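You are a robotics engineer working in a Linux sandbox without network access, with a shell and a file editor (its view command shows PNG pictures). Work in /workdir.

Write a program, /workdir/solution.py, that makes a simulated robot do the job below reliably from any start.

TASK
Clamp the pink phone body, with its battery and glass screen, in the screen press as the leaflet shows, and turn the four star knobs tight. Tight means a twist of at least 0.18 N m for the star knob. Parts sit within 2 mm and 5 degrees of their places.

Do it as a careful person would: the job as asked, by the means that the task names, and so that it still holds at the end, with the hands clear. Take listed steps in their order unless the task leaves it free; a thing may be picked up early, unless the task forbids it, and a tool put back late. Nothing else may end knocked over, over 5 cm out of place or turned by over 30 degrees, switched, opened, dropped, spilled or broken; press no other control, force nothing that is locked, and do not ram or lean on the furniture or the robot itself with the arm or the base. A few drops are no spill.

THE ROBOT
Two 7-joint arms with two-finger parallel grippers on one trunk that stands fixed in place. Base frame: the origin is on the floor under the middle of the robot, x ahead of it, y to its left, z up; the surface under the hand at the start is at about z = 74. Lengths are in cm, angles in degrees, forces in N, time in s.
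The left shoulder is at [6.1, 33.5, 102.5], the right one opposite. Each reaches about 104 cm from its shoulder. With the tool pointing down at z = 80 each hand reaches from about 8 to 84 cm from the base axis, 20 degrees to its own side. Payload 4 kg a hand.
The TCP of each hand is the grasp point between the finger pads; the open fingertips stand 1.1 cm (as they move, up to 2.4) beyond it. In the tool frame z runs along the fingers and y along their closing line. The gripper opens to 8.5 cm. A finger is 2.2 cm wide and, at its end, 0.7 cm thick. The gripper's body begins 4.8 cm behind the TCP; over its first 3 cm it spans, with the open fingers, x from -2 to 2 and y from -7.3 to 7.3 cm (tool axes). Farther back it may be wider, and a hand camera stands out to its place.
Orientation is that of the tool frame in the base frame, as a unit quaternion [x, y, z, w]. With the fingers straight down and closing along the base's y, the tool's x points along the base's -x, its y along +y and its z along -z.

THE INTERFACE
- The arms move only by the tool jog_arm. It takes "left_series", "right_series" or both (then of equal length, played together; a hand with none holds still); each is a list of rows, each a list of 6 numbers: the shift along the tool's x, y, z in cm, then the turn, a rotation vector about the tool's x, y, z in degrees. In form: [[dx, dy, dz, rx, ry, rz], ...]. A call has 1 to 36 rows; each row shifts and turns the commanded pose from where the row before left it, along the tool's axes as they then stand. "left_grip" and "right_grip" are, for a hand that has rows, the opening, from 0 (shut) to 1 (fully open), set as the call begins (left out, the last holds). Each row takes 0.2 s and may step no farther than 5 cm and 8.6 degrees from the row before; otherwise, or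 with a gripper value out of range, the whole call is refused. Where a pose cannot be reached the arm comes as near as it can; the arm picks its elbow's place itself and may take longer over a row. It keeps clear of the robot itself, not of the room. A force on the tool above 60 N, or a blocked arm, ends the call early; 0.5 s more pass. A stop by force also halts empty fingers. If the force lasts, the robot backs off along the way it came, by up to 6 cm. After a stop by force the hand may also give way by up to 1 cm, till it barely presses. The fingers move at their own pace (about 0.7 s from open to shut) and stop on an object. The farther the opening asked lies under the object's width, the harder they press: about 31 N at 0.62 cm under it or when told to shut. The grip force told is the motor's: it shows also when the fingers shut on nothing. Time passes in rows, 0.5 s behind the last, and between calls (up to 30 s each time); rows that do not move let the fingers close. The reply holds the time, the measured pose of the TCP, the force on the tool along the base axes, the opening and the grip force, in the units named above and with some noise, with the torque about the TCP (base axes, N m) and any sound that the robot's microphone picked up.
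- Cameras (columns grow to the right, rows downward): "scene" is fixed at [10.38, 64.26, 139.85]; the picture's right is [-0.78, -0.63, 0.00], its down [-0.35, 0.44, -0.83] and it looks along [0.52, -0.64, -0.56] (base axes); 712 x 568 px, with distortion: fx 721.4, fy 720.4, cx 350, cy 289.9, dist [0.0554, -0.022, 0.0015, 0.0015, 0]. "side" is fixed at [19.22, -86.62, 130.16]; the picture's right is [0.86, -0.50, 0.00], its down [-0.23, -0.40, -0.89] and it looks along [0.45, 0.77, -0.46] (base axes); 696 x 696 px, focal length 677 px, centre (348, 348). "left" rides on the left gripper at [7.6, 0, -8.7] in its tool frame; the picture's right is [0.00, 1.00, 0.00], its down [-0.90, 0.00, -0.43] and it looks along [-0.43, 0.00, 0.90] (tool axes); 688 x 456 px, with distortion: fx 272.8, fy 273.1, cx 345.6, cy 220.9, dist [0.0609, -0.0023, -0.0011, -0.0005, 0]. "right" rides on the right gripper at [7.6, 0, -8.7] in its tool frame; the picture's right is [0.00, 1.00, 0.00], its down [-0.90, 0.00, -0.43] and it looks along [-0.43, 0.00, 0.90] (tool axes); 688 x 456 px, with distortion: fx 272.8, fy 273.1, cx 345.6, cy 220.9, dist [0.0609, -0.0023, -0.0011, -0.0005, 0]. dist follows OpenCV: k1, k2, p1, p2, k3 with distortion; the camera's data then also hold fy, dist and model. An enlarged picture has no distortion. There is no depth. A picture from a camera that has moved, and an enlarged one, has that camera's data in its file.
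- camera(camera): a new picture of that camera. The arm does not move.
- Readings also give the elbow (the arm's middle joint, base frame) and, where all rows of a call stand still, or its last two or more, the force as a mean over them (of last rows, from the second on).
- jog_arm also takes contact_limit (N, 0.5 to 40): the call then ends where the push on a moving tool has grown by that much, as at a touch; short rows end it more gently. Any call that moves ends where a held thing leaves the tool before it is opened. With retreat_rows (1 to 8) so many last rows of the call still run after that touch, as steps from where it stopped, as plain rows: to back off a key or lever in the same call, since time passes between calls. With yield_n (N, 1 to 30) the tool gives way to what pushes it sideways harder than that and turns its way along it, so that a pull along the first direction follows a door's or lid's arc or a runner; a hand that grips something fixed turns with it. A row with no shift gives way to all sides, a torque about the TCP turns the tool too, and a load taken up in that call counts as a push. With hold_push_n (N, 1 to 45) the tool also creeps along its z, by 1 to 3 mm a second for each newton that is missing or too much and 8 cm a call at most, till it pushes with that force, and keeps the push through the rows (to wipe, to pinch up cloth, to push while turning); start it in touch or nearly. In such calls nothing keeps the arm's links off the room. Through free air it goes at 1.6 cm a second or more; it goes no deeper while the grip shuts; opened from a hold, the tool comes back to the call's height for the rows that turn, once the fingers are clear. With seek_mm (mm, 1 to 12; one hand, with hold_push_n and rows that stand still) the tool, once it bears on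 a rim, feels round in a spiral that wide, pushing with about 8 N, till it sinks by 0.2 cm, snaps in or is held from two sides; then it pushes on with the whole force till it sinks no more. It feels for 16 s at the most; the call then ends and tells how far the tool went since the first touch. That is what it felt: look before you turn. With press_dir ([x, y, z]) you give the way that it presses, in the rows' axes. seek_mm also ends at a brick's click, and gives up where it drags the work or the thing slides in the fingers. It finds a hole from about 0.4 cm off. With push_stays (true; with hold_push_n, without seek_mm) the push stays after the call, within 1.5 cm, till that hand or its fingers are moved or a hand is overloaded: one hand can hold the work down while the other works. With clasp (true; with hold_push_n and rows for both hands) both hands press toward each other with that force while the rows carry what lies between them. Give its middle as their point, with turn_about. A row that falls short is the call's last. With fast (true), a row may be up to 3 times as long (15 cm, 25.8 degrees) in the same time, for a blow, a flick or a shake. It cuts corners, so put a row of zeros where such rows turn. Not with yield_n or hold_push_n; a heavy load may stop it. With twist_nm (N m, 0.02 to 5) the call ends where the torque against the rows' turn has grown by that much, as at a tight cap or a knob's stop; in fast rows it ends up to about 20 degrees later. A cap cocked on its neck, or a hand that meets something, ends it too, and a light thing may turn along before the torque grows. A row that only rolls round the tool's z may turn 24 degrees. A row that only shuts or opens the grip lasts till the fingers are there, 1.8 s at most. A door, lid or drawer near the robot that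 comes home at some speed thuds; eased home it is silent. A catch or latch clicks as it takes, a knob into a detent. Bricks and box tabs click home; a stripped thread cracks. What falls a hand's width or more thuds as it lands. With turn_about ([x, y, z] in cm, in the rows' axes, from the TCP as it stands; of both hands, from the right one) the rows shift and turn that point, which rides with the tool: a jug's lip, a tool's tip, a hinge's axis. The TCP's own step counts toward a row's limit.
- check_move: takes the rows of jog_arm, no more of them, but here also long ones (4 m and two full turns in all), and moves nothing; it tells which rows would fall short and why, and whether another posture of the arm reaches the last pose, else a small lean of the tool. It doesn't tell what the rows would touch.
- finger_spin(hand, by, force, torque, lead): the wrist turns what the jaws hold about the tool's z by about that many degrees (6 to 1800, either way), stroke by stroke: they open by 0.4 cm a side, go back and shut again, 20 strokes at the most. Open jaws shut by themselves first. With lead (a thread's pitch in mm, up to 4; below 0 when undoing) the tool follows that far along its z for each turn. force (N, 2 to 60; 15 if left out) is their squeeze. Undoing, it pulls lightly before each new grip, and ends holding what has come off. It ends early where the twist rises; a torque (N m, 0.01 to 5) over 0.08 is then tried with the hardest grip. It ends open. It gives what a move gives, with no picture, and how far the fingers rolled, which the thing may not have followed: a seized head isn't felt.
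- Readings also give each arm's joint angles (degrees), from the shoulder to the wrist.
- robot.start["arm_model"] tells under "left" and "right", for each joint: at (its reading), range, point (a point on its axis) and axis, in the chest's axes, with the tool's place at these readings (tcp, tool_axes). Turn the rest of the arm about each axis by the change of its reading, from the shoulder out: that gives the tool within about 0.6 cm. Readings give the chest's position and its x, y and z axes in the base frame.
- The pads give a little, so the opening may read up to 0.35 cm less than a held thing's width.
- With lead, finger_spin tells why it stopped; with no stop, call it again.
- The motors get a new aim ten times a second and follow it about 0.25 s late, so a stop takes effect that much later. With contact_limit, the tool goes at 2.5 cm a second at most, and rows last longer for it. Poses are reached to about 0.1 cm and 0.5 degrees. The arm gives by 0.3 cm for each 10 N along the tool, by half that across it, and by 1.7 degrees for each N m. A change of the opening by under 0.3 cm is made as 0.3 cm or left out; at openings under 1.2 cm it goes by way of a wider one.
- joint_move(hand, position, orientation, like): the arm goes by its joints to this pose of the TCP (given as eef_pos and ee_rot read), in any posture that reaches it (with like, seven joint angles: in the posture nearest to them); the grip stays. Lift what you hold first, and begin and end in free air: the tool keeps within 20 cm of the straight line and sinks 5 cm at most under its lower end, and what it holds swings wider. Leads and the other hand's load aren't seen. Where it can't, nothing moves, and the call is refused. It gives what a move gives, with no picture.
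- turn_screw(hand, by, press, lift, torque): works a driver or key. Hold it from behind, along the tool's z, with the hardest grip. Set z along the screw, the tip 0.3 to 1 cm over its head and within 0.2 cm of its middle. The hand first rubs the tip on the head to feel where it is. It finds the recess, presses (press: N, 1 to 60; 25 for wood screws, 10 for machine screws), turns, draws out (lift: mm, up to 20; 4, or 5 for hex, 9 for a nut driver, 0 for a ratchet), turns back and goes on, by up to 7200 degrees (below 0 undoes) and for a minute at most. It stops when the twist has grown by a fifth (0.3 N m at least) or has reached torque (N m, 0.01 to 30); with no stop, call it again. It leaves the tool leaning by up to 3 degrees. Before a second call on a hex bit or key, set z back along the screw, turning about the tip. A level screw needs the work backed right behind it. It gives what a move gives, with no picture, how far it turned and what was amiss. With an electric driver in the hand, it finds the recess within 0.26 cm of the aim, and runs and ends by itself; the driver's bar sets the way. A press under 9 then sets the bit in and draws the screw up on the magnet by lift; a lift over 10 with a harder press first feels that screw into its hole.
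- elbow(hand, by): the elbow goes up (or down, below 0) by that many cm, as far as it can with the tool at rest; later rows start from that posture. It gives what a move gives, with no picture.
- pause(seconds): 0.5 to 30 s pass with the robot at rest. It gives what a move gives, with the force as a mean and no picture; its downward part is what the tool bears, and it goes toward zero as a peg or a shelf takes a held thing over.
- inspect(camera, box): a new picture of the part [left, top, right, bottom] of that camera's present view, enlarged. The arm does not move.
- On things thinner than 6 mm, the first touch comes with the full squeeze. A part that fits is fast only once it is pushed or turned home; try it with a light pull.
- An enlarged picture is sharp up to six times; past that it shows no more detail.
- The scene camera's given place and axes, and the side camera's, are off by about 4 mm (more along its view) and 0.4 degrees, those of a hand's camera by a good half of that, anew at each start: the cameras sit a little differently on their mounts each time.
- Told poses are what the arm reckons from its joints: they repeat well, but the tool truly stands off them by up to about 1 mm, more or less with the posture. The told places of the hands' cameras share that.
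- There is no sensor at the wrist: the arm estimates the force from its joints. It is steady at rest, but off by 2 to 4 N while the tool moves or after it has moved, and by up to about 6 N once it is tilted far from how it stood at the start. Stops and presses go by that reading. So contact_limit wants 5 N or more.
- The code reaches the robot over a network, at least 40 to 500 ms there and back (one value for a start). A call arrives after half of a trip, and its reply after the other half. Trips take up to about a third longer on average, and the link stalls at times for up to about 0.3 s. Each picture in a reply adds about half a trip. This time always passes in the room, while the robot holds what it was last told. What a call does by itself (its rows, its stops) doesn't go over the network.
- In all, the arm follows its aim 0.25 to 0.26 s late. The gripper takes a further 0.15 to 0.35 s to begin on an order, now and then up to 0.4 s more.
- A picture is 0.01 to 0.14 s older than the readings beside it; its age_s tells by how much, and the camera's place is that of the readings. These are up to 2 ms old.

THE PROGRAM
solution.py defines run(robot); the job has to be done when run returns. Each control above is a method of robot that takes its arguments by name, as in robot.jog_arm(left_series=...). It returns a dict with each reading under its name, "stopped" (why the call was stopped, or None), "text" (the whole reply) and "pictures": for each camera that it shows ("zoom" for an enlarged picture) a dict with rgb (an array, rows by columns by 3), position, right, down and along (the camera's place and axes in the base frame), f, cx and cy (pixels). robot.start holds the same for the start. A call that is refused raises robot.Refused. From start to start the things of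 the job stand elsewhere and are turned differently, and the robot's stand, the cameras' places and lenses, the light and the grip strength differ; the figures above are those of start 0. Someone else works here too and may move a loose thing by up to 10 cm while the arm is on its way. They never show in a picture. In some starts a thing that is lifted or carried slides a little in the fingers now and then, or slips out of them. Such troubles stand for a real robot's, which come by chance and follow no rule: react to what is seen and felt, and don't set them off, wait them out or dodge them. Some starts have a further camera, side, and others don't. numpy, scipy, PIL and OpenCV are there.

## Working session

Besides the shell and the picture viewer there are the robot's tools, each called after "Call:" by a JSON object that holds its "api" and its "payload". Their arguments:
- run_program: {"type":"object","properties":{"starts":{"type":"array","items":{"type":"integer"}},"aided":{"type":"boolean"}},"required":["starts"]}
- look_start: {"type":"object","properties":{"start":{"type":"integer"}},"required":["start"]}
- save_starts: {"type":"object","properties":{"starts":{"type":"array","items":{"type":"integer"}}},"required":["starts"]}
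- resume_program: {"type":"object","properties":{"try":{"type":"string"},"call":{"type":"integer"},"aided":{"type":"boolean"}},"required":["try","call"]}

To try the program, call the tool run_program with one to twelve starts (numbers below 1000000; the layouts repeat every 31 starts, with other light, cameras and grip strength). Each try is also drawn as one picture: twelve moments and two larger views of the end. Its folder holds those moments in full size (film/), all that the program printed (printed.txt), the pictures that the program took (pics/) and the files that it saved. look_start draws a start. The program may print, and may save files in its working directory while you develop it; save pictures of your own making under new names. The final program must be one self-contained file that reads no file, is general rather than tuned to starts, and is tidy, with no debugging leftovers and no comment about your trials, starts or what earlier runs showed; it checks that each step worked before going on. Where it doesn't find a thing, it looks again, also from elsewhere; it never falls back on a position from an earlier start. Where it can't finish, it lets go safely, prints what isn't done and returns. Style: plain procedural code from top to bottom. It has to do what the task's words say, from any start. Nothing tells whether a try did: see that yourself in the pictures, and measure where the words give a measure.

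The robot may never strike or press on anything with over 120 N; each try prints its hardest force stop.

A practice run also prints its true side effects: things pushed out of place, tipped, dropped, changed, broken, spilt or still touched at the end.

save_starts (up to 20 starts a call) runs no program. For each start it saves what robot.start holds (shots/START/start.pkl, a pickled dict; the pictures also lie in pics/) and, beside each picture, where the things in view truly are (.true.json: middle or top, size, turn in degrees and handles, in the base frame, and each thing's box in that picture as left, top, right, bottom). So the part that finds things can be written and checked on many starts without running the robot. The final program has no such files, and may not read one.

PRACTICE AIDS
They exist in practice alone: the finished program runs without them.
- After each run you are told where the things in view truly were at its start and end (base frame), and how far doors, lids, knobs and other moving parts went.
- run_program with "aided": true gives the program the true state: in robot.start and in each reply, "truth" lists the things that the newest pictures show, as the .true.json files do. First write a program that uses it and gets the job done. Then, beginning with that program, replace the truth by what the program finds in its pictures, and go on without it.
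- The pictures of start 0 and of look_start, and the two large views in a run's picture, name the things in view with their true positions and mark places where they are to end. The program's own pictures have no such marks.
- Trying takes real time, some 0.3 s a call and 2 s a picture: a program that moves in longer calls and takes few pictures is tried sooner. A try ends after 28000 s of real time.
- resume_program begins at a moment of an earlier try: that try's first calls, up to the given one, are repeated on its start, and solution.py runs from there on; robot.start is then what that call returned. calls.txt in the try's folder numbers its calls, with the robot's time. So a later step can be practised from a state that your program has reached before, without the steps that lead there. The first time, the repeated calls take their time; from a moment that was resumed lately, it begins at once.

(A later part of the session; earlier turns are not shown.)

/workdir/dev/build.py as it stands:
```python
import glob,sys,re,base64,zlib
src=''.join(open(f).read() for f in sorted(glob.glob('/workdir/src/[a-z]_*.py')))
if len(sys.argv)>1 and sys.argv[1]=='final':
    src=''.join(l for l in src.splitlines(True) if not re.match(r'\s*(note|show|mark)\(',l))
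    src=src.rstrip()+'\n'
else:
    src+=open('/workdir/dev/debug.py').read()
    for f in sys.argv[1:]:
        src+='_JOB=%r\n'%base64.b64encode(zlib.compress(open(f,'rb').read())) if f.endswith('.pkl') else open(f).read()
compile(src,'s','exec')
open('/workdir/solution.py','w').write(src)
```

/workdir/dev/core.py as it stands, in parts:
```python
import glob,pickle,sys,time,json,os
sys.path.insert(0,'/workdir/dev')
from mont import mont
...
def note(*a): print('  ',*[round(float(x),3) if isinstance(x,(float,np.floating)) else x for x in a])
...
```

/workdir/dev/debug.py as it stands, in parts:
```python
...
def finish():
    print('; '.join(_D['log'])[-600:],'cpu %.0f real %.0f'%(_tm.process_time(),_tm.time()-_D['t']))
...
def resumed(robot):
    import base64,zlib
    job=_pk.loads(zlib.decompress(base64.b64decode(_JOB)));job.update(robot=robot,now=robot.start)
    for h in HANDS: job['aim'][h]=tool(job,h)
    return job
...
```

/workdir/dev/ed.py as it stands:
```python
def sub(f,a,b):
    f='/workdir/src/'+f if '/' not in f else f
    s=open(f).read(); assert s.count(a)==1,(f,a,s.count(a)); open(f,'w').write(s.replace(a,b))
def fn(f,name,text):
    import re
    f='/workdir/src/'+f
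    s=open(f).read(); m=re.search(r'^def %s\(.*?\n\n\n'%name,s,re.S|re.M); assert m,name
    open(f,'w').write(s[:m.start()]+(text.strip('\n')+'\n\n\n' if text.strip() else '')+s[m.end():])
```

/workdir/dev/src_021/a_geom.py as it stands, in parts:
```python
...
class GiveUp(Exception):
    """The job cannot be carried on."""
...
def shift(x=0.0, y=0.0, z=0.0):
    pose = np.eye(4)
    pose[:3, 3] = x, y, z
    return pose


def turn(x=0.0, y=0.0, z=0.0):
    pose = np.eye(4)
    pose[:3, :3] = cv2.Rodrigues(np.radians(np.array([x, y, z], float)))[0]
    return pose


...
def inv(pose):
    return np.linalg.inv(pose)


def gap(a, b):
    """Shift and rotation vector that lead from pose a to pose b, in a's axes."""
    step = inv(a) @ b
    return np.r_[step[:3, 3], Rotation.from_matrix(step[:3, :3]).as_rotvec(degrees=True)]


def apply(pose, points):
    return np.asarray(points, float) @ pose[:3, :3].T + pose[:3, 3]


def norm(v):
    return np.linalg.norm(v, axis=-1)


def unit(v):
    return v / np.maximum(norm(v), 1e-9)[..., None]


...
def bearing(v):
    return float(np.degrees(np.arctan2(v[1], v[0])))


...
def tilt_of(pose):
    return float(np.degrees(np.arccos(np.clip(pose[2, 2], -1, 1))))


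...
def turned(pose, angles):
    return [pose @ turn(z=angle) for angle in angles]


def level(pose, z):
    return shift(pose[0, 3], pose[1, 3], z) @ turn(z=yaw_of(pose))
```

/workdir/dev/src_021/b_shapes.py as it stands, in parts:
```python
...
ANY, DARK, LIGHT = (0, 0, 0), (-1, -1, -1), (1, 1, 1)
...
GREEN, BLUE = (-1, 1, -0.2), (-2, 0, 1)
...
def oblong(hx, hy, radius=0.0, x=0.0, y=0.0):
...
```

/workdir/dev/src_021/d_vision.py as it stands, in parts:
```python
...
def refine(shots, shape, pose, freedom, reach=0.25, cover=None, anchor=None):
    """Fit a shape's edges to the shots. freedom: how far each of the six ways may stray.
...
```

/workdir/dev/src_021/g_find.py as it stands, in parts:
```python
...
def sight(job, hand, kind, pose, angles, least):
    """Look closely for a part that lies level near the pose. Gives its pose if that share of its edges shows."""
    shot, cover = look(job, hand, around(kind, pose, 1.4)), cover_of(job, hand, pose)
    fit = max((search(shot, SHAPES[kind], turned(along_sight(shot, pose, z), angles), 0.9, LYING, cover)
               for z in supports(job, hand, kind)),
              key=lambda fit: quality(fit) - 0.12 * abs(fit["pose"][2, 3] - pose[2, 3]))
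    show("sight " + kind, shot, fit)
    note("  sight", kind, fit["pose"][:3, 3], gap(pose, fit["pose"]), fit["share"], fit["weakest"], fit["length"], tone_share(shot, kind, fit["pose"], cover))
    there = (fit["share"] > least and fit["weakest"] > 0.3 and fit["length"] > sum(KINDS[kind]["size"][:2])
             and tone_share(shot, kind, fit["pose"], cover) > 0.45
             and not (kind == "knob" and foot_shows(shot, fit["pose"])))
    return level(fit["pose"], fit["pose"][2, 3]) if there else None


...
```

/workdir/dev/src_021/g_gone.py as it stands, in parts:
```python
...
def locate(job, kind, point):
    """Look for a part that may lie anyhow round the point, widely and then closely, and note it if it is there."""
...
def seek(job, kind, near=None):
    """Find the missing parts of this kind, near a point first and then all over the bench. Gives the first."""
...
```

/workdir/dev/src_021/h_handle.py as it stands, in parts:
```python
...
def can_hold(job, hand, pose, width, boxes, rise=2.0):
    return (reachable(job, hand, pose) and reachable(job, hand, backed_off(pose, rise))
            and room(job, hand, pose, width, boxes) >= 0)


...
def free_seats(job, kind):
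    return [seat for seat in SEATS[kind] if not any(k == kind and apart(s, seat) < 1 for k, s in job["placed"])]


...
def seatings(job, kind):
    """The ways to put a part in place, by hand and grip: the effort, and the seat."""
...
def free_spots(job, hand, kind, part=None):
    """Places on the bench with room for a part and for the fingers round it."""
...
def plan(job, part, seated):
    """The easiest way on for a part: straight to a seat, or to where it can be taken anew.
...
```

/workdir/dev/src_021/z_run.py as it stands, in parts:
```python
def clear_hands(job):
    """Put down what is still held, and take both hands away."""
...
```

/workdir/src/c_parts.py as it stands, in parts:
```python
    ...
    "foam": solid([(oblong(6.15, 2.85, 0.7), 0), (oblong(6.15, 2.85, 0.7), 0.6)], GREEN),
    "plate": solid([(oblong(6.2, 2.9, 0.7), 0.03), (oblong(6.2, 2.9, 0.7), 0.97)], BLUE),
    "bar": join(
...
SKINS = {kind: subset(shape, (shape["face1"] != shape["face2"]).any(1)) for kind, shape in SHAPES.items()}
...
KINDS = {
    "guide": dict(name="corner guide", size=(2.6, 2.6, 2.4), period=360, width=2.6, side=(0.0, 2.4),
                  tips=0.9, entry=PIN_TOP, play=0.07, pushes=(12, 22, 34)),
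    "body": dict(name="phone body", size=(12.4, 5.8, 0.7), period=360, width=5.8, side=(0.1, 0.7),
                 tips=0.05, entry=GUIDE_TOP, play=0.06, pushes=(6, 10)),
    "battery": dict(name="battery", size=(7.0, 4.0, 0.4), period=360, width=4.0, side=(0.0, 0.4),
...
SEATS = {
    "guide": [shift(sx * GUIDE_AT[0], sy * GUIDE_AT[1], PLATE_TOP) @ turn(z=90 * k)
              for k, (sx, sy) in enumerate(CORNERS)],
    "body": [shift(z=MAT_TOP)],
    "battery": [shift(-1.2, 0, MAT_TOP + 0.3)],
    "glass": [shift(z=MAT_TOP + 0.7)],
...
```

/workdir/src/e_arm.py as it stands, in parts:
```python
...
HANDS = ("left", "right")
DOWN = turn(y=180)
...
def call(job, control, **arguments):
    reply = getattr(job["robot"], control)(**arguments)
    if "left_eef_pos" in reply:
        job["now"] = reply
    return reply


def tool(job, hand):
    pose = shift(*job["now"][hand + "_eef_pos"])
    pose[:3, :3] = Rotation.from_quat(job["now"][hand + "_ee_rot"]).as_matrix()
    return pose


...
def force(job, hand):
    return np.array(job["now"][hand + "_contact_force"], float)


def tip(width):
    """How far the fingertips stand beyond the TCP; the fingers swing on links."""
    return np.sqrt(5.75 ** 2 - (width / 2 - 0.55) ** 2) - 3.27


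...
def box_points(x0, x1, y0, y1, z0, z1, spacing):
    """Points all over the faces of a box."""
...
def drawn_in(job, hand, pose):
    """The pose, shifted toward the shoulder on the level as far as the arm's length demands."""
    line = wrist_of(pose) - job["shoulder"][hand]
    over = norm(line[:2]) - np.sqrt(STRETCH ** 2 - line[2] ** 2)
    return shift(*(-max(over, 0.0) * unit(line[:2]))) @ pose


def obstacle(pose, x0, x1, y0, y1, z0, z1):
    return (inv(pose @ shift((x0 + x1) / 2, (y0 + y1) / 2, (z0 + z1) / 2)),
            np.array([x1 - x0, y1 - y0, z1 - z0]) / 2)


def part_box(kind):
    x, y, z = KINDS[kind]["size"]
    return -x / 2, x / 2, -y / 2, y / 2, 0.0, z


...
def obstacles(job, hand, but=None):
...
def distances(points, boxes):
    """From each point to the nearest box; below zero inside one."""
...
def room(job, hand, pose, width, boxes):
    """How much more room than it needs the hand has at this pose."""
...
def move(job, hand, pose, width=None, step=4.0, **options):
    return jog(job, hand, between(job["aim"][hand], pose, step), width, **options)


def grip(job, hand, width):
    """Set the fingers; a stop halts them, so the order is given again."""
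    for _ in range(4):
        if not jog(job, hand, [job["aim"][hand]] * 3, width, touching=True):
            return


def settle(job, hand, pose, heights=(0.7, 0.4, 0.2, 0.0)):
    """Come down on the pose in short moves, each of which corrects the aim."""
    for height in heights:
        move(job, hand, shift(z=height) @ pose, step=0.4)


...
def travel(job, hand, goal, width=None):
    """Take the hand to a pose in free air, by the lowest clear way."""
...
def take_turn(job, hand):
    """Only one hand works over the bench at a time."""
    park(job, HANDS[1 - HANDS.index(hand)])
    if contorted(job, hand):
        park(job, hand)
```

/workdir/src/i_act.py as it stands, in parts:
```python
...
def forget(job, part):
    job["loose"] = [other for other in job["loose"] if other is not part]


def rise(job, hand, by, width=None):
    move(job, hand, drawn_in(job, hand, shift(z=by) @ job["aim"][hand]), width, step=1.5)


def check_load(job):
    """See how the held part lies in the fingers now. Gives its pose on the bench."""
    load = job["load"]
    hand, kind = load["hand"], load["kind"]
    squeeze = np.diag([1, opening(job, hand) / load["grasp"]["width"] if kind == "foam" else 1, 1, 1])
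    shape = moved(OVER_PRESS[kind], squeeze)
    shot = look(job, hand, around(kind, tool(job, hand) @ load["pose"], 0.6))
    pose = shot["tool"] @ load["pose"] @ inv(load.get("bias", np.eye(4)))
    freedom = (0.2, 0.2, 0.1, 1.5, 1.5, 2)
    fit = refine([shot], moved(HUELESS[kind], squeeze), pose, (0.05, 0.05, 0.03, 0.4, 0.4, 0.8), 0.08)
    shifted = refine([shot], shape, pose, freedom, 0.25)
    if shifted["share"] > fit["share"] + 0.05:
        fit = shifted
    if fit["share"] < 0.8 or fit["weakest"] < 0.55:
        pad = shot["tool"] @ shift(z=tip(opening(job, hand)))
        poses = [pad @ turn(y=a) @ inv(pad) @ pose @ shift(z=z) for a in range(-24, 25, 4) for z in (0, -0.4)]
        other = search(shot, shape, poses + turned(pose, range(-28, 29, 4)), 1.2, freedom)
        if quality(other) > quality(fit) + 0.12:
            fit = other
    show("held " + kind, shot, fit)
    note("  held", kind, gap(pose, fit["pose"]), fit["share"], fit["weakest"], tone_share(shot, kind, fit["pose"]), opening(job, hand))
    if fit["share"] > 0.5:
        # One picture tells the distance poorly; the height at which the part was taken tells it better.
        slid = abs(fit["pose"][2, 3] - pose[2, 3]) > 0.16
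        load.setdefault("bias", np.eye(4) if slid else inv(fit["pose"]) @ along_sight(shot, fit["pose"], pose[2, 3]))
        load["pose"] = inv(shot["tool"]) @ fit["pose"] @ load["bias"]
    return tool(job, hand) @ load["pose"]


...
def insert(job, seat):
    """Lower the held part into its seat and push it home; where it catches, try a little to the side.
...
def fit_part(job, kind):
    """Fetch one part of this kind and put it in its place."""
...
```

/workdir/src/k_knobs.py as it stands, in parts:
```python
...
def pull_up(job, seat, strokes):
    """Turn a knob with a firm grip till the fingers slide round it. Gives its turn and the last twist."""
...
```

```bash
cd /workdir; cat > /tmp/e3.py <<'E'
import sys; sys.path.insert(0,'/workdir/dev')
from ed import *
sub('c_parts.py','(oblong(6.2, 2.9, 0.7), 0.97)], BLUE),','(oblong(6.2, 2.9, 0.7), 0.97)], ANY, creased=True),')
sub('i_act.py','''    shifted = refine([shot], shape, pose, freedom, 0.25)
    if shifted["share"] > fit["share"] + 0.05:
''','''    shifted = max((refine([shot], shape, pose @ shift(x), freedom, reach)
                   for x, reach in ((0, 0.25), (-0.12, 0.08), (0.12, 0.08))), key=lambda other: other["share"])
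    if shifted["share"] > fit["share"] + (0.05 if "bias" in load else 0.02):
''')
sub('g_find.py','fit["weakest"] > 0.3 and fit["length"] > sum','fit["weakest"] > (0.1 if kind == "knob" else 0.3) and fit["length"] > sum')
s=open('/workdir/src/h_handle.py').read()
s+='''def pushes_for(job, hand, part):
    """The shifts for which a part has room, with those first that bring it nearest to a free spot."""
    points = apply(part["pose"], SKINS[part["kind"]]["point"]) + (0, 0, 0.15)
    boxes, spots = obstacles(job, hand, part), free_spots(job, hand, part["kind"], part)
    allowed, found = min(distances(points, boxes).min(), 0.0) - 0.2, []
    for frame in turned(level(part["pose"], 0), range(0, 360, 15)):
        for by in range(1, 9):
            if distances(points + by * frame[:3, 0], boxes).min() < allowed:
                break
            if by % 2 == 0:
                found.append(by * frame[:3, 0])
    return sorted(found, key=lambda way: norm(spots - points.mean(0) - way).min() - 0.2 * norm(way))


def poses_behind(job, hand, part, way):
    """Poses of the shut hand just behind a part that is to go that way, the most upright first."""
    points = apply(part["pose"], SKINS[part["kind"]]["point"])
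    frame = shift(*points.mean(0)[:2], job["press"][hand][2, 3]) @ turn(z=bearing(way))
    lane = apply(inv(frame), points)
    lane = lane[abs(lane[:, 1]) < 1.4]
    rear = lane[lane[:, 0] < lane[:, 0].min() + 0.5]
    outward = bearing(frame[:3, 3] - job["shoulder"][hand]) - bearing(way)
    for lean in (0, 15, 30, 45, 55):
        for yaw in (90, 270, 0, 180):
            facing = turn(z=outward) @ turn(y=-lean) @ turn(z=yaw - outward) @ DOWN
            tips = apply(facing, box_points(-1.1, 1.1, -0.8, 0.8, -1.0, tip(0), 0.4))
            for z in np.maximum((rear[:, 2].min(), rear[:, 2].mean() - 0.1), 0.06):
                low = tips[tips[:, 2] - tips[:, 2].min() < max(rear[:, 2].max() - z, 0.2)]
                yield frame @ shift(rear[:, 0].min() - 0.3 - low[:, 0].max(), -low[:, 1].mean(),
                                    z - tips[:, 2].min()) @ facing


def plan_push(job, part):
    """How to push a part that is hemmed in toward the open bench: the hand, its first pose and its shift."""
    hands = HANDS[::1 if part["pose"][1, 3] > 0 else -1]
    itself = [obstacle(part["pose"], *part_box(part["kind"]))]
    for way in pushes_for(job, hands[0], part):
        for hand in hands:
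            boxes = obstacles(job, hand, part)
            for pose in poses_behind(job, hand, part, way):
                if (all(can_hold(job, hand, shift(*(t * way)) @ pose, 0.0, boxes) for t in np.linspace(0, 1, 6))
                        and room(job, hand, pose, 0.0, itself) > -0.6
                        and all(room(job, hand, shift(z=z) @ pose, 0.0, boxes) >= 0 for z in (1.5, 3, 5))):
                    return hand, pose, way
    return None


'''
open('/workdir/src/h_handle.py','w').write(s)
fn('i_act.py','choose','''
def push_free(job, part):
    """Push a part that no grip can get at toward the open bench. Gives where to look for it then."""
    push = plan_push(job, part) or plan_push(dict(job, caution=0.3), part)
    if push is None:
        return part["pose"][:3, 3]
    hand, pose, way = push
    note("PUSH", part["kind"], hand, pose[:3, 3], round(180 - tilt_of(pose)), way)
    take_turn(job, hand)
    grip(job, hand, 0.0)
    travel(job, hand, drawn_in(job, hand, shift(z=5) @ pose))
    settle(job, hand, shift(z=2) @ pose, (0.3, 0))
    move(job, hand, pose, step=0.3, contact_limit=6)
    if tool(job, hand)[2, 3] < pose[2, 3] + 0.25:
        move(job, hand, shift(*way) @ pose, step=0.5, contact_limit=9)
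        note("  pushed", gap(pose, tool(job, hand)), force(job, hand))
        move(job, hand, shift(*(-0.4 * unit(way))) @ job["aim"][hand])
    place = part["pose"][:3, 3] + tool(job, hand)[:3, 3] - pose[:3, 3]
    rise(job, hand, 8)
    return place


def choose(job, kind):
    """The next thing to do with a part of this kind.

    Where no grip is open, the part gets a closer look, then a wider choice of grips, and then a push.
    """
    for _ in range(8):
        seek(job, kind)
        seated, parts = seatings(job, kind), [part for part in job["loose"] if part["kind"] == kind]
        if not parts:
            raise GiveUp("the %s was not found" % KINDS[kind]["name"])
        for caution in (1.0, 0.3):
            plans = [p for p in (plan(dict(job, caution=caution), part, seated) for part in parts) if p]
            if plans:
                return min(plans, key=lambda p: p["effort"])
        note("NOPLAN", kind)
        for part in parts:
            if part.get("measured") and not part["askew"]:
                part["askew"] = True
            else:
                place = push_free(job, part) if part.get("measured") else part["pose"][:3, 3]
                forget(job, part)
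                locate(job, kind, place)
    raise GiveUp("the fingers cannot get at the %s" % KINDS[kind]["name"])
''')
E
python /tmp/e3.py; cat > dev/p5.py <<'E'
from core import *
j=pickle.load(open(sys.argv[1],'rb'))
for part in j['loose']:
    t=time.time();p=plan_push(j,part)
    print(part['kind'],part['pose'][:3,3],part.get('askew'),p and (p[0],p[1][:3,3],round(180-tilt_of(p[1])),p[2]),round(time.time()-t,1))
E
python dev/p5.py runs/023_start15/job.pkl; cat > dev/xr.py <<'E'

def run(robot):
    job=resumed(robot)
    try:
        n=0
        for kind in KINDS:
            while free_seats(job,kind) and n<3:
                fit_part(job,kind);n+=1
    except GiveUp as e: print(e)
    clear_hands(job);finish()
E
python dev/build.py runs/023_start15/job_0258.pkl dev/xr.py
```

```text
foam [66.448 30.221 74.945] None ('left', array([70.681, 33.601, 77.399]), 0, array([-6.251, -4.992,  0.   ])) 0.4
plate [ 54.21  -26.353  73.914] None ('right', array([ 57.891, -29.989,  76.433]), 0, array([-5.692,  5.622,  0.   ])) 0.3
knob [45.319 -8.783 73.92 ] None ('right', array([44.33 , -6.58 , 77.273]), 0, array([ 3.275, -7.299,  0.   ])) 0.5
knob [ 59.081 -14.708  73.92 ] None ('right', array([ 61.294, -15.986,  77.273]), 0, array([-6.928,  4.   ,  0.   ])) 0.4
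knob [ 65.061 -13.716  73.92 ] None ('right', array([ 65.131, -11.207,  77.273]), 0, array([-0.167, -5.998,  0.   ])) 0.4
knob [ 72.925 -14.459  73.918] None ('right', array([ 74.806, -15.973,  77.272]), 0, array([-6.232,  5.016,  0.   ])) 0.4
bar [64.33  -5.913 73.921] None ('right', array([67.922, -6.593, 76.433]), 0, array([-7.86 ,  1.488,  0.   ])) 0.2
bar [ 83.417 -22.857  73.923] None ('right', array([ 85.826, -23.098,  76.606]), 15, array([-7.985,  0.488,  0.   ])) 0.3
glass [64.413 23.83  74.573] True ('left', array([71.007, 20.69 , 76.714]), 0, array([-7.235,  3.414,  0.   ])) 0.1
```

Call:
{"api": "resume_program", "payload": {"try": "023_start15", "call": 258}}

```text
start 15: the program ran to its end; ended at 636 s after 114 calls; force stops 0; side effects: none; picture: runs/024_start15/film.png
truly, at the start (base frame, cm): corner guide middle [41.3, 11.4, 75.2], turned -45.0 degrees; corner guide middle [52.7, -4.2, 75.2], turned -160.0 degrees; corner guide middle [72.6, -21.6, 75.2], turned 127.0 degrees; corner guide middle [70.4, 9.0, 75.2], turned -177.0 degrees; pink phone body middle [47.5, 37.6, 75.3], turned -9.0 degrees; slim battery middle [46.1, 28.7, 75.2], turned -9.0 degrees; glass screen middle [69.7, 38.6, 75.1], turned -21.0 degrees; foam pad middle [66.5, 30.2, 75.3], turned -21.0 degrees; pressure plate middle [54.3, -26.4, 74.5], turned -165.0 degrees; cross bar middle [64.4, -6.0, 74.5], turned -56.0 degrees; cross bar middle [83.5, -22.9, 74.5], turned 147.0 degrees; star knob middle [45.4, -8.9, 75.0], turned -126.0 degrees; star knob middle [59.1, -14.7, 75.0], turned 120.0 degrees; star knob middle [65.1, -13.8, 75.0], turned 104.0 degrees; star knob middle [73.0, -14.5, 75.0], turned 141.0 degrees; parts rest middle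 [46.8, 33.2, 74.5], turned -99.0 degrees
truly, at the end (base frame, cm): corner guide middle [63.2, 16.0, 76.6], turned 0.0 degrees; corner guide middle [57.8, 4.0, 76.6], turned 180.0 degrees; corner guide middle [57.8, 16.0, 76.6], turned 90.0 degrees; corner guide middle [63.2, 4.0, 76.6], turned -90.0 degrees; pink phone body middle [60.6, 9.9, 75.9], turned -90.0 degrees; slim battery middle [60.6, 11.1, 76.0], turned -90.0 degrees; glass screen middle [60.4, 9.9, 76.4], turned -90.0 degrees; foam pad middle [60.4, 10.0, 76.8], turned -90.0 degrees; pressure plate middle [60.4, 10.0, 77.7], turned -90.0 degrees; cross bar middle [64.4, -6.0, 74.5], turned -56.0 degrees; cross bar middle [83.5, -22.9, 74.5], turned 147.0 degrees; star knob middle [45.4, -8.9, 75.0], turned -126.0 degrees; star knob middle [59.1, -14.7, 75.0], turned 120.0 degrees; star knob middle [65.1, -13.8, 75.0], turned 104.0 degrees; star knob middle [73.0, -14.5, 75.0], turned 141.0 degrees; purple cell middle [52.4, -44.5, 77.6], turned -90.0 degrees
[0 0s] NOPLAN glass; [0 0s] PUSH glass left [70.98 20.61 76.59] 0 [-7.23  3.43  0.  ]; [20 484s] NOPLAN glass; [30 504s] ASIDE glass [44.48 12.05 74.  ] 0 0.0 cpu 19 real 552
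```

```bash
cd /workdir; dev/lg 024_start15 0 120 150 | grep -v -E "held|press |<jog"; grep "held plate" runs/024_start15/log.txt
```

```text
[0] NOPLAN glass
[0] PUSH glass left [70.98 20.61 76.59] 0 [-7.23 3.43 0.]
[6] pushed [-0.05 -8. -0.02 -0.13 -0.22 0.19] [0.7 -0.7 -0.1]
[20] fallen glass [57.47 26.64 73.95] 1 -25 0.78 0.88 0.7 [0 0 0 -0.6 1.9 -179.9]
[20] NOPLAN glass
[20] PLAN glass left [1.63 0 -1.98 0 0 -180.] 7.2 [57.47 26.64 73.95] 0 []
[22] askew glass [0.01 -0.02 0 0.02 0.07 -0.02] 0.91
[28] gripped 5.8 30.3 [0.03 0 -0.04 0.06 -0.06 0.02]
[30] ASIDE glass [44.48 12.05 74.] 0 0.0
[36] PLAN glass left [0.03 0 -1.98 0 0 -180.] 7.2 [44.52 11.99 73.95] 0 ['seat']
[38] sight glass [44.48 12.06 73.95] [-0.08 0.02 0 0 0.02 -0.1] 0.94 0.93 44.95 1.0
[44] gripped 5.8 25.2 [0 -0.02 -0.04 0.04 0.11 0.14]
[53] hover [0.01 -0.01 1.72 0.13 -0.13 0.02] [0.8 -1.1 -0.5]
[54] entered [0 0.06 1.04 0.13 -0.13 0.02] 1.5 [0.6 0.4 -1.6]
[56] pushed 5 [0.04 0.07 0.03 0.06 -0.12 0.02] [1.3 0.2 0.5]
[61] PLACED glass [-0.02 -0.03 -0.06 0.3 -0.05 0.03] 0.9 0.82 0.82
[61] PLAN foam left [0 0 -2.12 0 0 0.] 7.1 [66.45 30.22 74.95] 0 ['seat']
[63] sight foam [65.99 30.31 74.95] [0.46 0.08 0.01 0 0 -0.75] 0.92 0.86 35.97 1.0
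[70] gripped 5.32 1.2 [-0.02 0.05 0.04 -0.07 0.25 0.12]
[79] hover [0.07 -0.03 1.36 0.15 0.15 0.13] [0.6 0.6 0.6]
[80] entered [0.01 -0.04 0.67 0.07 0.07 -0.04] 1.2 [0.3 -0.1 -0.4]
[86] PLACED foam [-0.01 0.04 0 -0.21 -0.14 0.01] 0.94 0.88 1.0
[86] PLAN plate right [0 0 -2.2 0 0 -180.] 7.2 [54.21 -26.35 73.91] 0 ['seat']
[89] sight plate [54.17 -26.37 73.92] [-0.05 -0.01 0.01 0 0.01 0.02] 0.88 0.79 37.05 1.0
[95] gripped 5.8 25.9 [0 0.02 -0.04 0.33 0.16 -0.14]
[104] hover [0.05 0.01 0.83 -0.25 -0.19 -0.04] [-0.7 -0.9 -1.5]
[105] entered [0.01 0.04 0.12 -0.16 -0.11 -0.04] 0.6 [-0.6 -0.4 -1.3]
[108] pushed 6 [-0.04 0.04 -0.11 -0.13 0.12 -0.09] [-0.6 -0.1 2.3]
[113] PLACED plate [-0.03 0.06 -0.14 -0.19 0.44 -0.15] 0.91 0.89 1.0
[97 609s]   held plate [ 0.11 -0.    0.04  0.16  0.43 -0.11] 0.92 0.89 1.0 5.8
[99 614s]   held plate [-0.01 -0.01 -0.03  0.03  0.1  -0.09] 0.92 0.91 1.0 5.8
[106 622s]   held plate [-0.02  0.   -0.   -0.12  0.07  0.03] 0.91 0.89 1.0 5.8
[109 625s]   held plate [ 0.08 -0.    0.01  0.1   0.77 -0.  ] 0.91 0.81 1.0 5.8
```

```bash
cd /workdir; dev/lg 023_start1 800 1190 170 | grep -E "pulled up|squeeze|twists|knob|jog" | awk '{printf "%s | ", $0} /pulled up/{print ""}' | sed 's/\[[0-9]*\] //g' | cut -c1-420
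```

```text
knob [-0.01 -0.03 0.05 0.03 0.15 37.38] 0.92 | twists [0.11 -0.18 -0.22 -0.08 -0.13] [-0.01 0.12 0.18 0.13 0.16] | squeeze 22.2 2.76 | twists [-0.36 -0.31 -0.36 -0.26 -0.07] [-0.12 -0.02 -0.19 0.09 -0.07] | knob [0.03 -0.04 0.01 0.04 0.11 51.78] 0.9 | pulled up [-3.6 4.8] 45.6 0.18 | 
knob [0.05 -0.04 -0.01 -0.12 0.06 33.17] 0.87 | twists [0.05 -0.33 -0.23 -0.08 -0.04] [0.12 -0.03 -0.07 0 -0.13] | squeeze 22.6 2.76 | twists [-0.27 -0.28 -0.32 -0.41 -0.35] [-0.06 -0.07 0.03 -0.02 0.02] | knob [0.04 -0.03 -0.04 -0.13 0.08 48.48] 0.94 | pulled up [3.6 -4.8] 44.69 0.1 | 
knob [0.01 -0.03 0.05 -0.12 0.06 27.67] 0.88 | twists [-0.23 -0.28 -0.22 -0.11 -0.31] [-0.04 -0.08 0 -0.18 -0.11] | squeeze 22.5 2.8 | twists [-0.17 -0.51 -0.34 -0.17 -0.21] [-0.06 0.06 0.13 -0.04 0.09] | knob [0 -0.03 0.05 -0.14 0.08 42.46] 0.94 | pulled up [3.6 4.8] 45.22 -0.04 | 
knob [-0.02 -0.02 0.01 -0.16 -0.01 21.27] 0.89 | twists [-0.22 -0.1 -0.09 -0.11 -0.14] [0.01 0.02 0.05 0.07 0.01] | squeeze 22.4 2.72 | twists [-0.32 -0.35 -0.4 -0.34 -0.18] [0.13 0.19 0.22 0.01 0.04] | knob [-0.02 -0.03 0 -0.15 0.04 36.09] 0.91 | pulled up [-3.6 -4.8] 45.18 0.05 | 
knob [0 -0.03 -0.01 0.04 0.11 52.14] 0.91 | twists [-0.25 -0.32 -0.06 -0.22 -0.17] [0.02 -0.09 0.08 -0.03 -0.01] | squeeze 22.6 2.8 | twists [-0.28 -0.36 -0.18 -0.16 -0.28] [0.06 0.07 -0.1 -0.13 -0.06] | knob [0.01 -0.04 0.01 -0.02 0.15 6.92] 0.94 | pulled up [-3.6 4.8] 45.22 0.04 | 
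knob [-0.02 -0.05 -0.03 -0.13 0.07 48.25] 0.94 | twists [-0.18 -0.07 -0.28 -0.18 -0.14] [-0.02 0.03 -0.01 0 -0.01] | squeeze 21.9 2.76 | twists [-0.35 -0.25 -0.2 -0.38 -0.39] [-0.07 -0.01 -0.05 -0.02 -0.11] | knob [-0.02 -0.04 -0.04 -0.15 0.02 3.68] 0.9 | pulled up [3.6 -4.8] 44.57 0.1 | 
knob [-0.01 -0.08 0.02 -0.12 0.06 42.58] 0.94 | twists [-0.16 -0.53 -0.26 -0.3 -0.3] [-0.05 0.05 0.06 0.02 0.09] | squeeze 22.7 2.72 | twists [-0.3 -0.42 -0.34 -0.25 -0.39] [0.17 0.14 -0.02 -0.05 0.08] | knob [-0.01 -0.11 -0.02 -0.16 -0.01 -2.27] 0.93 | pulled up [3.6 4.8] 44.85 -0.0 | 
knob [-0.02 -0.04 0.02 -0.15 0.03 36.18] 0.91 | twists [-0.2 -0.04 -0.13 -0.11 -0.23] [0.27 0.15 0.11 0.19 0.22] | squeeze 22.8 2.8 | twists [-0.28 -0.44 -0.11 -0.31 -0.31] [-0.09 -0.03 -0.05 0 0.1] | knob [-0.01 -0.05 -0.03 -0.16 0.06 51.53] 0.93 | pulled up [-3.6 -4.8] 44.65 0.18 | 
knob [0.01 -0.02 0.03 -0.02 0.14 6.74] 0.93 | twists [-0.06 -0.24 -0.36 -0.26 -0.26] [0.19 0.02 0.18 0.22 0.15] | squeeze 22.3 2.76 | twists [-0.39 -0.45 -0.58 -0.32 -0.07] [0.02 0.12 -0.05 0.06 0.04] | knob [0 0 0.02 0.03 0.14 21.84] 0.94 | pulled up [-3.6 4.8] 44.91 0.12 | 
knob [0.01 0 0.02 0.01 0.14 21.96] 0.95 | twists [-0.29 -0.16 0.09 -0.08 -0.14] [0.08 0.21 0.42 0.28 0.22] | squeeze 22.8 2.76 | twists [-0.44 -0.16 -0.16 -0.35 -0.19] [0.11 0.06 0.11 0.18 -0.11] | knob [0 -0.04 0.03 -0.03 0.13 12.94] 0.95 | pulled up [-3.6 4.8] 9.02 0.16 | 
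knob [-0.02 -0.01 0 -0.14 0.03 3.75] 0.91 | twists [-0.03 0.19 0.12 -0.05 0.16] [0.32 0.38 0.22 0.22 0.37] | squeeze 21.8 2.76 | twists [-0.34 -0.39 -0.3 -0.3 -0.36] [0.09 0.15 0.04 0.26 -0.04] | knob [0 -0.02 -0.03 -0.15 0.03 3.11] 0.9 | pulled up [3.6 -4.8] 0.64 0.31 | 
knob [0.02 -0.05 0.03 -0.18 0 -2.44] 0.95 | twists [-0.1 0.03 0.02 -0.24 0.05] [0.11 0.27 0.22 0.31 0.49] | squeeze 21.1 2.72 | twists [-0.19 -0.09 -0.35 -0.34 -0.28] [-0.06 0 0.06 0.03 0.09] | knob [0.01 -0.06 0.03 -0.15 0.1 56.83] 0.94 | pulled up [3.6 4.8] 0.73 0.23 | 
knob [-0.05 -0.06 0.01 -0.15 0.09 51.48] 0.91 | twists [0.29 0.03 -0.04 0.21 0.05] [0.43 0.3 0.33 0.15 0.24] | squeeze 22.5 2.8 | twists [-0.18 -0.42 -0.42 -0.23 -0.27] [-0.07 -0.08 0.1 0.02 0.12] | knob [-0.02 0 0 -0.12 0.07 50.62] 0.91 | pulled up [-3.6 -4.8] 0.86 0.34 | 
knob [0.01 -0.02 0.04 -0.03 0.13 12.98] 0.95 | twists [-0.01 -0.02 0.37 -0.03 -0.13] [0.29 0.32 0.43 0.48 0.25] | squeeze 21.9 2.76 | twists [-0.41 -0.14 -0.22 -0.4 -0.33] [-0.01 -0.06 0.1 0.09 0.09] | knob [0.01 0.01 0.02 -0.03 0.14 12.98] 0.94 | pulled up [-3.6 4.8] -0.01 0.32 | 
knob [0.04 -0.03 -0.01 -0.15 0.03 3.04] 0.9 | twists [0.12 0.15 0.18 -0.14 -0.05] [0.35 0.47 0.24 0.18 0.54] | squeeze 21.7 2.76 | twists [-0.29 -0.34 -0.42 -0.08 -0.15] [0.03 0.11 0.06 0.01 0.05] | knob [0.03 -0.02 -0.03 -0.14 0.03 2.63] 0.91 | pulled up [3.6 -4.8] 0.41 0.3 | 
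knob [0 -0.02 0.03 -0.16 0 -3.11] 0.93 | twists [-0.05 0.27 0.38 0.02 0.08] [0.3 0.4 0.34 0.3 0.49] | squeeze 21.3 2.72 | twists [-0.14 -0.05 -0.3 -0.29 -0.38] [-0.06 0 0.05 -0.04 0.15] | knob [0 -0.02 0.04 -0.15 0.09 56.2] 0.94 | pulled up [3.6 4.8] 0.7 0.36 | 
knob [-0.02 -0.03 0.02 -0.11 0.08 50.7] 0.9 | twists [0.21 0.06 -0.06 0.24 0.09] [0.3 0.11 0.21 0.5 0.24] | squeeze 22.8 2.8 | twists [-0.31 -0.23 -0.41 -0.42 -0.15] [0 0.07 -0.02 0.03 0.12] | knob [-0.04 -0.03 -0.01 -0.11 0.07 50.02] 0.91 | pulled up [-3.6 -4.8] 0.67 0.32 | 
```

```bash
cd /workdir; ls runs/023_start1 | grep -v -E "^dbg|pkl"; dev/lg 023_start1 330 800 130 | grep -E "PLACED|pulled|STOPPED|tamped|<jog.*(twist|left the)" | head -40; dev/lg 023_start8 330 800 130 | grep -E "PLACED|pulled|STOPPED|tamped|<jog.*(twist|left the)" | head -12
```

```text
calls.txt
film
film.png
log.txt
pics
printed.txt
solution.py
[333] tamped 15 -0.03
[337] PLACED battery [0.04 0.06 -0.09 0.1 0.06 0.11] 0.91 0.91 0.58
[348] <jog_arm> stopped in row 9 held thing left the tool
[403] PLACED glass [-0.03 0.01 -0.05 -0.08 0.04 0.08] 0.89 0.76 0.78
[427] PLACED foam [0.03 0.04 -0.01 0.28 0.7 0.14] 0.91 0.87 1.0
[453] PLACED plate [0 0.07 -0.12 0.01 0.11 -0.13] 0.88 0.81 1.0
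[479] PLACED bar [0.02 0.06 0 -0.34 0.1 -0.03] 0.92 0.58 1.0
[505] PLACED bar [0.03 -0.02 0.01 -0.02 1.13 -0.04] 0.9 0.58 1.0
[526] pulled [0.1 0 0.42] 0.0 [-1.4 -0.2 -11.6]
[531] PLACED knob [0.03 -0.03 0.49 0.18 -0.76 -5.69] 0.92 0.85 1.0
[555] pulled [0.01 -0.03 0.47] 0.0 [1. 5.2 -5.4]
[560] PLACED knob [-0.01 0.02 0.49 0.82 -0.42 50.83] 0.94 0.93 1.0
[580] pulled [0.08 0.07 0.46] 0.0 [-2.6 1.8 -10.4]
[585] PLACED knob [0 -0.01 0.52 0.42 0.17 26.87] 0.81 0.63 1.0
[621] pulled [0.01 -0.04 0.55] 0.0 [-0.9 3.1 -7.3]
[626] PLACED knob [0.01 -0.03 0.57 0.58 0.48 18.25] 0.92 0.88 1.0
[331] PLACED bar [-0.05 -0.06 0.06 -0.06 1.02 0.3] 0.9 0.56 1.0
[357] PLACED bar [-0.04 -0.04 0.09 0 -0.5 0.13] 0.93 0.62 1.0
[378] pulled [-0.07 -0.01 0.46] 0.0 [4.9 -3. -6.6]
[383] PLACED knob [0.05 0.01 0.52 -0.21 -0.46 53.64] 0.87 0.74 1.0
[405] pulled [0.01 0.02 0.43] 0.0 [5. -0.1 -8.2]
[410] PLACED knob [0 0.03 0.48 0.39 -0.52 53.26] 0.93 0.87 1.0
[448] pulled [-0.01 0.06 0.44] 0.01 [1.5 -4.3 -8.9]
[453] PLACED knob [0 0 0.48 -0.22 -0.11 -6.83] 0.86 0.72 1.0
[475] pulled [-0.02 -0.02 0.42] 0.01 [4.8 -1.9 -6.2]
[480] PLACED knob [0.01 0.03 0.5 0.76 0.19 -5.42] 0.92 0.87 1.0
[652] pulled up [-3.6 4.8] 45.63 0.01
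[675] pulled up [3.6 -4.8] 45.06 0.05
```

View /workdir/runs/023_start1/film.png

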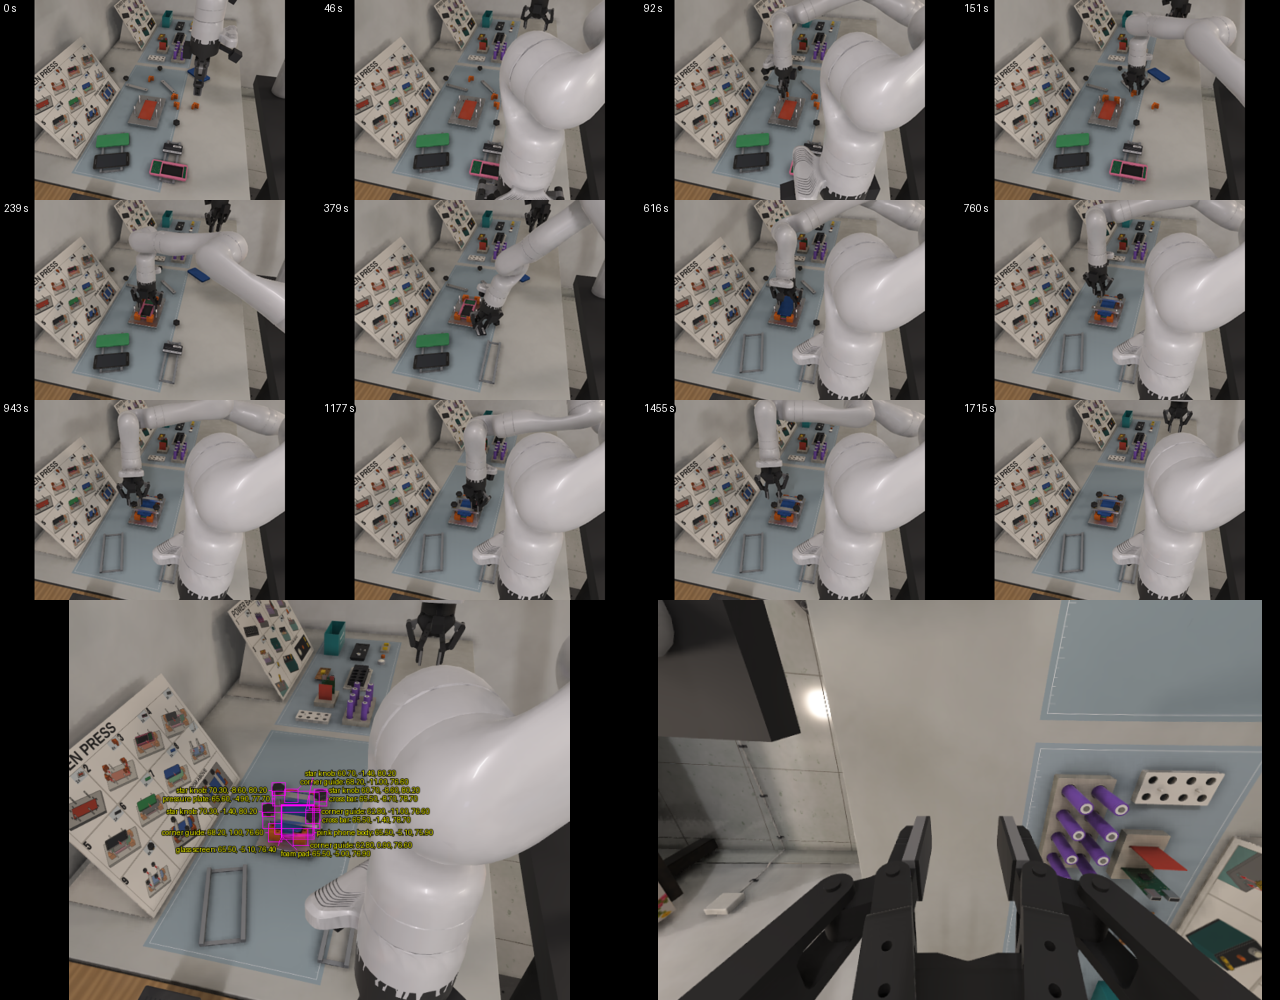

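```bash
cd /workdir; ls runs/023_start1/job_0[89]*.pkl runs/023_start1/job_1*; cat > dev/xs.py <<'E'

def truth(job):
    r=call(job,'camera',camera='scene')
    for t in r.get('truth',[]):
        if any(w in str(t.get('name',t)) for w in('knob','bar','plate','foam','glass','battery','body')): note('   T',t)
def run(robot):
    job=resumed(robot)
    truth(job)
    for k in (2,1,3,2,0,0,2):
        print(k,np.array(pull_up(job,SEATS['knob'][k],1)))
    clear_hands(job);truth(job)
    finish()
E
python dev/build.py runs/023_start1/job_0985.pkl dev/xs.py; sed -n 984,986p runs/023_start1/calls.txt
```

```text
runs/023_start1/job_0801.pkl
runs/023_start1/job_0893.pkl
runs/023_start1/job_0985.pkl
runs/023_start1/job_1093.pkl
984 1517.7 s inspect
985 1519.0 s jog_arm
986 1522.4 s jog_arm
```

Call:
{"api": "resume_program", "payload": {"try": "023_start1", "call": 985, "aided": true}}

```text
start 1: the program ran to its end; ended at 1678 s after 164 calls; force stops 0; side effects: none; picture: runs/025_start1/film.png
truly, at the start (base frame, cm): corner guide middle [53.7, -10.8, 75.2], turned 179.0 degrees; corner guide middle [45.3, -12.1, 75.2], turned -110.0 degrees; corner guide middle [55.6, -16.6, 75.2], turned -104.0 degrees; corner guide middle [70.1, -28.5, 75.2], turned -87.0 degrees; pink phone body middle [50.8, 22.3, 75.3], turned 1.0 degrees; slim battery middle [51.0, 13.3, 75.2], turned 1.0 degrees; glass screen middle [71.1, 23.0, 75.1], turned 19.0 degrees; foam pad middle [74.1, 14.5, 75.3], turned 19.0 degrees; pressure plate middle [46.4, -39.2, 74.5], turned 137.0 degrees; cross bar middle [75.5, -20.4, 74.5], turned -100.0 degrees; cross bar middle [60.2, -24.6, 74.5], turned 44.0 degrees; star knob middle [68.0, -39.8, 75.0], turned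 141.0 degrees; star knob middle [51.9, -0.2, 75.0], turned -50.0 degrees; star knob middle [83.2, -26.3, 75.0], turned -123.0 degrees; star knob middle [93.6, -32.6, 75.0], turned -26.0 degrees; parts rest middle [50.9, 17.8, 74.5], turned -89.0 degrees
truly, at the end (base frame, cm): corner guide middle [62.8, -11.0, 76.6], turned 180.0 degrees; corner guide middle [62.8, 0.9, 76.6], turned 91.0 degrees; corner guide middle [68.2, 1.0, 76.6], turned 0.0 degrees; corner guide middle [68.2, -11.0, 76.6], turned -90.0 degrees; pink phone body middle [65.5, -5.1, 75.9], turned -90.0 degrees; slim battery middle [65.6, -3.9, 76.1], turned -90.0 degrees; glass screen middle [65.5, -5.1, 76.4], turned -90.0 degrees; foam pad middle [65.5, -5.0, 76.9], turned -89.0 degrees; pressure plate middle [65.6, -5.0, 77.7], turned -90.0 degrees; cross bar middle [65.5, -8.7, 78.7], turned -90.0 degrees; cross bar middle [65.5, -1.4, 78.7], turned 90.0 degrees; star knob middle [60.7, -8.6, 80.2], turned 3.0 degrees; star knob middle [70.3, -8.6, 80.2], turned 90.0 degrees; star knob middle [60.7, -1.4, 80.2], turned 51.0 degrees; star knob middle [70.3, -1.4, 80.2], turned -175.0 degrees; yellow lead middle [45.8, 44.0, 74.2]
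2 [26.87  0.06]
1 [0.39 0.28]
3 [0.61 0.35]
2 [0.24 0.3 ]
0 [1.25 0.24]
0 [1.23 0.29]
2 [0.81 0.24]
, 'centre': [65.6, -5.0, 77.7], 'size': [12.4, 5; [164 1678s]    T {'name': 'cross bar', 'centre': [65.5, -8.7, 78.7], 'size': [1.8, 12.0, 1; [164 1678s]    T {'name': 'cross bar', 'centre': [65.5, -1.4, 78.7], 'size': [1.8, 12.0, 1; [164 1678s]    T {'name': 'star knob', 'centre': [60.7, -8.6, 80.2], 'size': [2.8, 2.8, 2.; [164 1678s]    T {'name': 'star knob', 'centre': [70.3, -8.6, 80.2], 'size': [2.8, 2.8, 2.; [164 1678s]    T {'name': 'star knob', 'centre': [60.7, -1.4, 80.2], 'size': [2.8, 2.8, 2.; [164 1678s]    T {'name': 'star knob', 'centre': [70.3, -1.4, 80.2], 'size': [2.8, 2.8, 2. cpu 5 real 2030
```

```bash
cd /workdir; dev/lg 025_start1 0 100 250 | grep -v " T {" | grep -v "press \[" | awk '{printf "%s | ", $0} /pulled up/{print ""}' | sed 's/\[[0-9]*\] //g' | cut -c1-420; grep " T {" runs/025_start1/log.txt | cut -c1-250 | head -12; grep -h -o "> .*" runs/023_start*/log.txt | sed 's/[0-9.]\+/N/g' | cut -c1-140 | sort | uniq -c | sort -rn | head -20
```

```text
knob [0.01 -0.04 0.03 -0.16 0.01 -2.26] 0.94 | twists [-0.39 -0.32 -0.17 -0.04 -0.11] [-0.04 -0.01 0.13 0.09 0.25] | squeeze 21.8 2.76 | twists [-0.18 -0.29 -0.15 -0.45 -0.21] [0.03 0.06 -0.01 0.1 -0.12] | knob [-0.01 -0.05 0.04 -0.12 0.07 30.87] 0.89 | pulled up [3.6 4.8] 26.87 0.06 | 
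knob [0.02 -0.03 0 -0.14 0.03 3.73] 0.9 | twists [0.02 -0.05 -0.05 -0.01 0.26] [0.26 0.17 0.22 0.09 0.45] | squeeze 22.6 2.76 | twists [-0.32 -0.18 -0.23 -0.28 -0.33] [0.01 0 -0.04 -0.08 0.03] | knob [0.04 -0.02 -0.01 -0.14 0.03 3.34] 0.92 | pulled up [3.6 -4.8] 0.39 0.28 | 
knob [-0.02 -0.05 -0.01 -0.14 0.09 51.4] 0.9 | twists [0.19 0 0.15 0.14 0.] [0.43 0.45 0.42 0.37 0.25] | squeeze 22.7 2.8 | twists [-0.33 -0.3 -0.21 -0.31 -0.14] [0.01 0 -0.02 0.1 0.13] | knob [-0.01 -0.04 -0.01 -0.13 0.06 50.79] 0.91 | pulled up [-3.6 -4.8] 0.61 0.35 | 
knob [-0.03 -0.06 0.04 -0.11 0.08 30.79] 0.88 | twists [-0.01 0.34 0.07 -0.03 0.26] [0.37 0.4 0.28 0.1 0.5] | squeeze 22.2 2.76 | twists [-0.15 -0.11 -0.29 -0.27 -0.24] [0.18 0.07 -0.01 0.03 0.09] | knob [0.01 -0.06 0.04 -0.11 0.07 30.56] 0.89 | pulled up [3.6 4.8] 0.24 0.3 | 
knob [-0.04 -0.04 0.04 -0.02 0.14 7.04] 0.92 | 
[1 0s]    T {'name': 'pink phone body', 'centre': [65.5, -5.1, 75.9], 'size': [12.4, 5.8, 0.7], 'yaw': -90.0, 'tilt': 0, 'foot_top_z': [75.6, 76.3]}
[1 0s]    T {'name': 'slim battery', 'centre': [65.6, -3.9, 76.1], 'size': [7.0, 4.0, 0.4], 'yaw': -90.0, 'tilt': 0, 'foot_top_z': [75.9, 76.3]}
[1 0s]    T {'name': 'glass screen', 'centre': [65.5, -5.1, 76.4], 'size': [12.4, 5.8, 0.3], 'yaw': -90.0, 'tilt': 0, 'foot_top_z': [76.3, 76.6]}
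[1 0s]    T {'name': 'foam pad', 'centre': [65.5, -5.0, 76.9], 'size': [12.3, 5.7, 0.6], 'yaw': -89.0, 'tilt': 0, 'foot_top_z': [76.6, 77.2]}
[1 0s]    T {'name': 'pressure plate', 'centre': [65.6, -5.0, 77.6], 'size': [12.4, 5.8, 1.0], 'yaw': -90.0, 'tilt': 0, 'foot_top_z': [77.1, 78.2]}
[1 0s]    T {'name': 'cross bar', 'centre': [65.5, -8.7, 78.7], 'size': [1.8, 12.0, 1.0], 'yaw': -90.0, 'tilt': 0, 'foot_top_z': [78.2, 79.2]}
[1 0s]    T {'name': 'cross bar', 'centre': [65.5, -1.4, 78.7], 'size': [1.8, 12.0, 1.0], 'yaw': 90.0, 'tilt': 0, 'foot_top_z': [78.2, 79.2]}
[1 0s]    T {'name': 'star knob', 'centre': [60.7, -8.6, 80.2], 'size': [2.8, 2.8, 2.0], 'yaw': 4.0, 'tilt': 0, 'foot_top_z': [79.2, 81.2]}
[1 0s]    T {'name': 'star knob', 'centre': [70.3, -8.6, 80.2], 'size': [2.8, 2.8, 2.0], 'yaw': 118.0, 'tilt': 0, 'foot_top_z': [79.2, 81.2]}
[1 0s]    T {'name': 'star knob', 'centre': [60.7, -1.4, 80.2], 'size': [2.8, 2.8, 2.0], 'yaw': 52.0, 'tilt': 0, 'foot_top_z': [79.2, 81.2]}
[1 0s]    T {'name': 'star knob', 'centre': [70.3, -1.4, 80.2], 'size': [2.8, 2.8, 2.0], 'yaw': -173.0, 'tilt': 0, 'foot_top_z': [79.2, 81.2]}
[164 1678s]    T {'name': 'pink phone body', 'centre': [65.5, -5.1, 75.9], 'size': [12.4, 5.8, 0.7], 'yaw': -90.0, 'tilt': 0, 'foot_top_z': [75.6, 76.3]}
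     88 > stopped in row N (left hand): the force on the tool changed by as much as was asked; the commanded pose now lies on the row's line, as far
     40 > stopped in row N (right hand): the force on the tool changed by as much as was asked; the commanded pose now lies on the row's line, as fa
     16 > stopped in row N (left hand): the held thing left the tool; the commanded pose is now the measured one
      1 > stopped in row N (right hand): the held thing left the tool; the commanded pose is now the measured one
```

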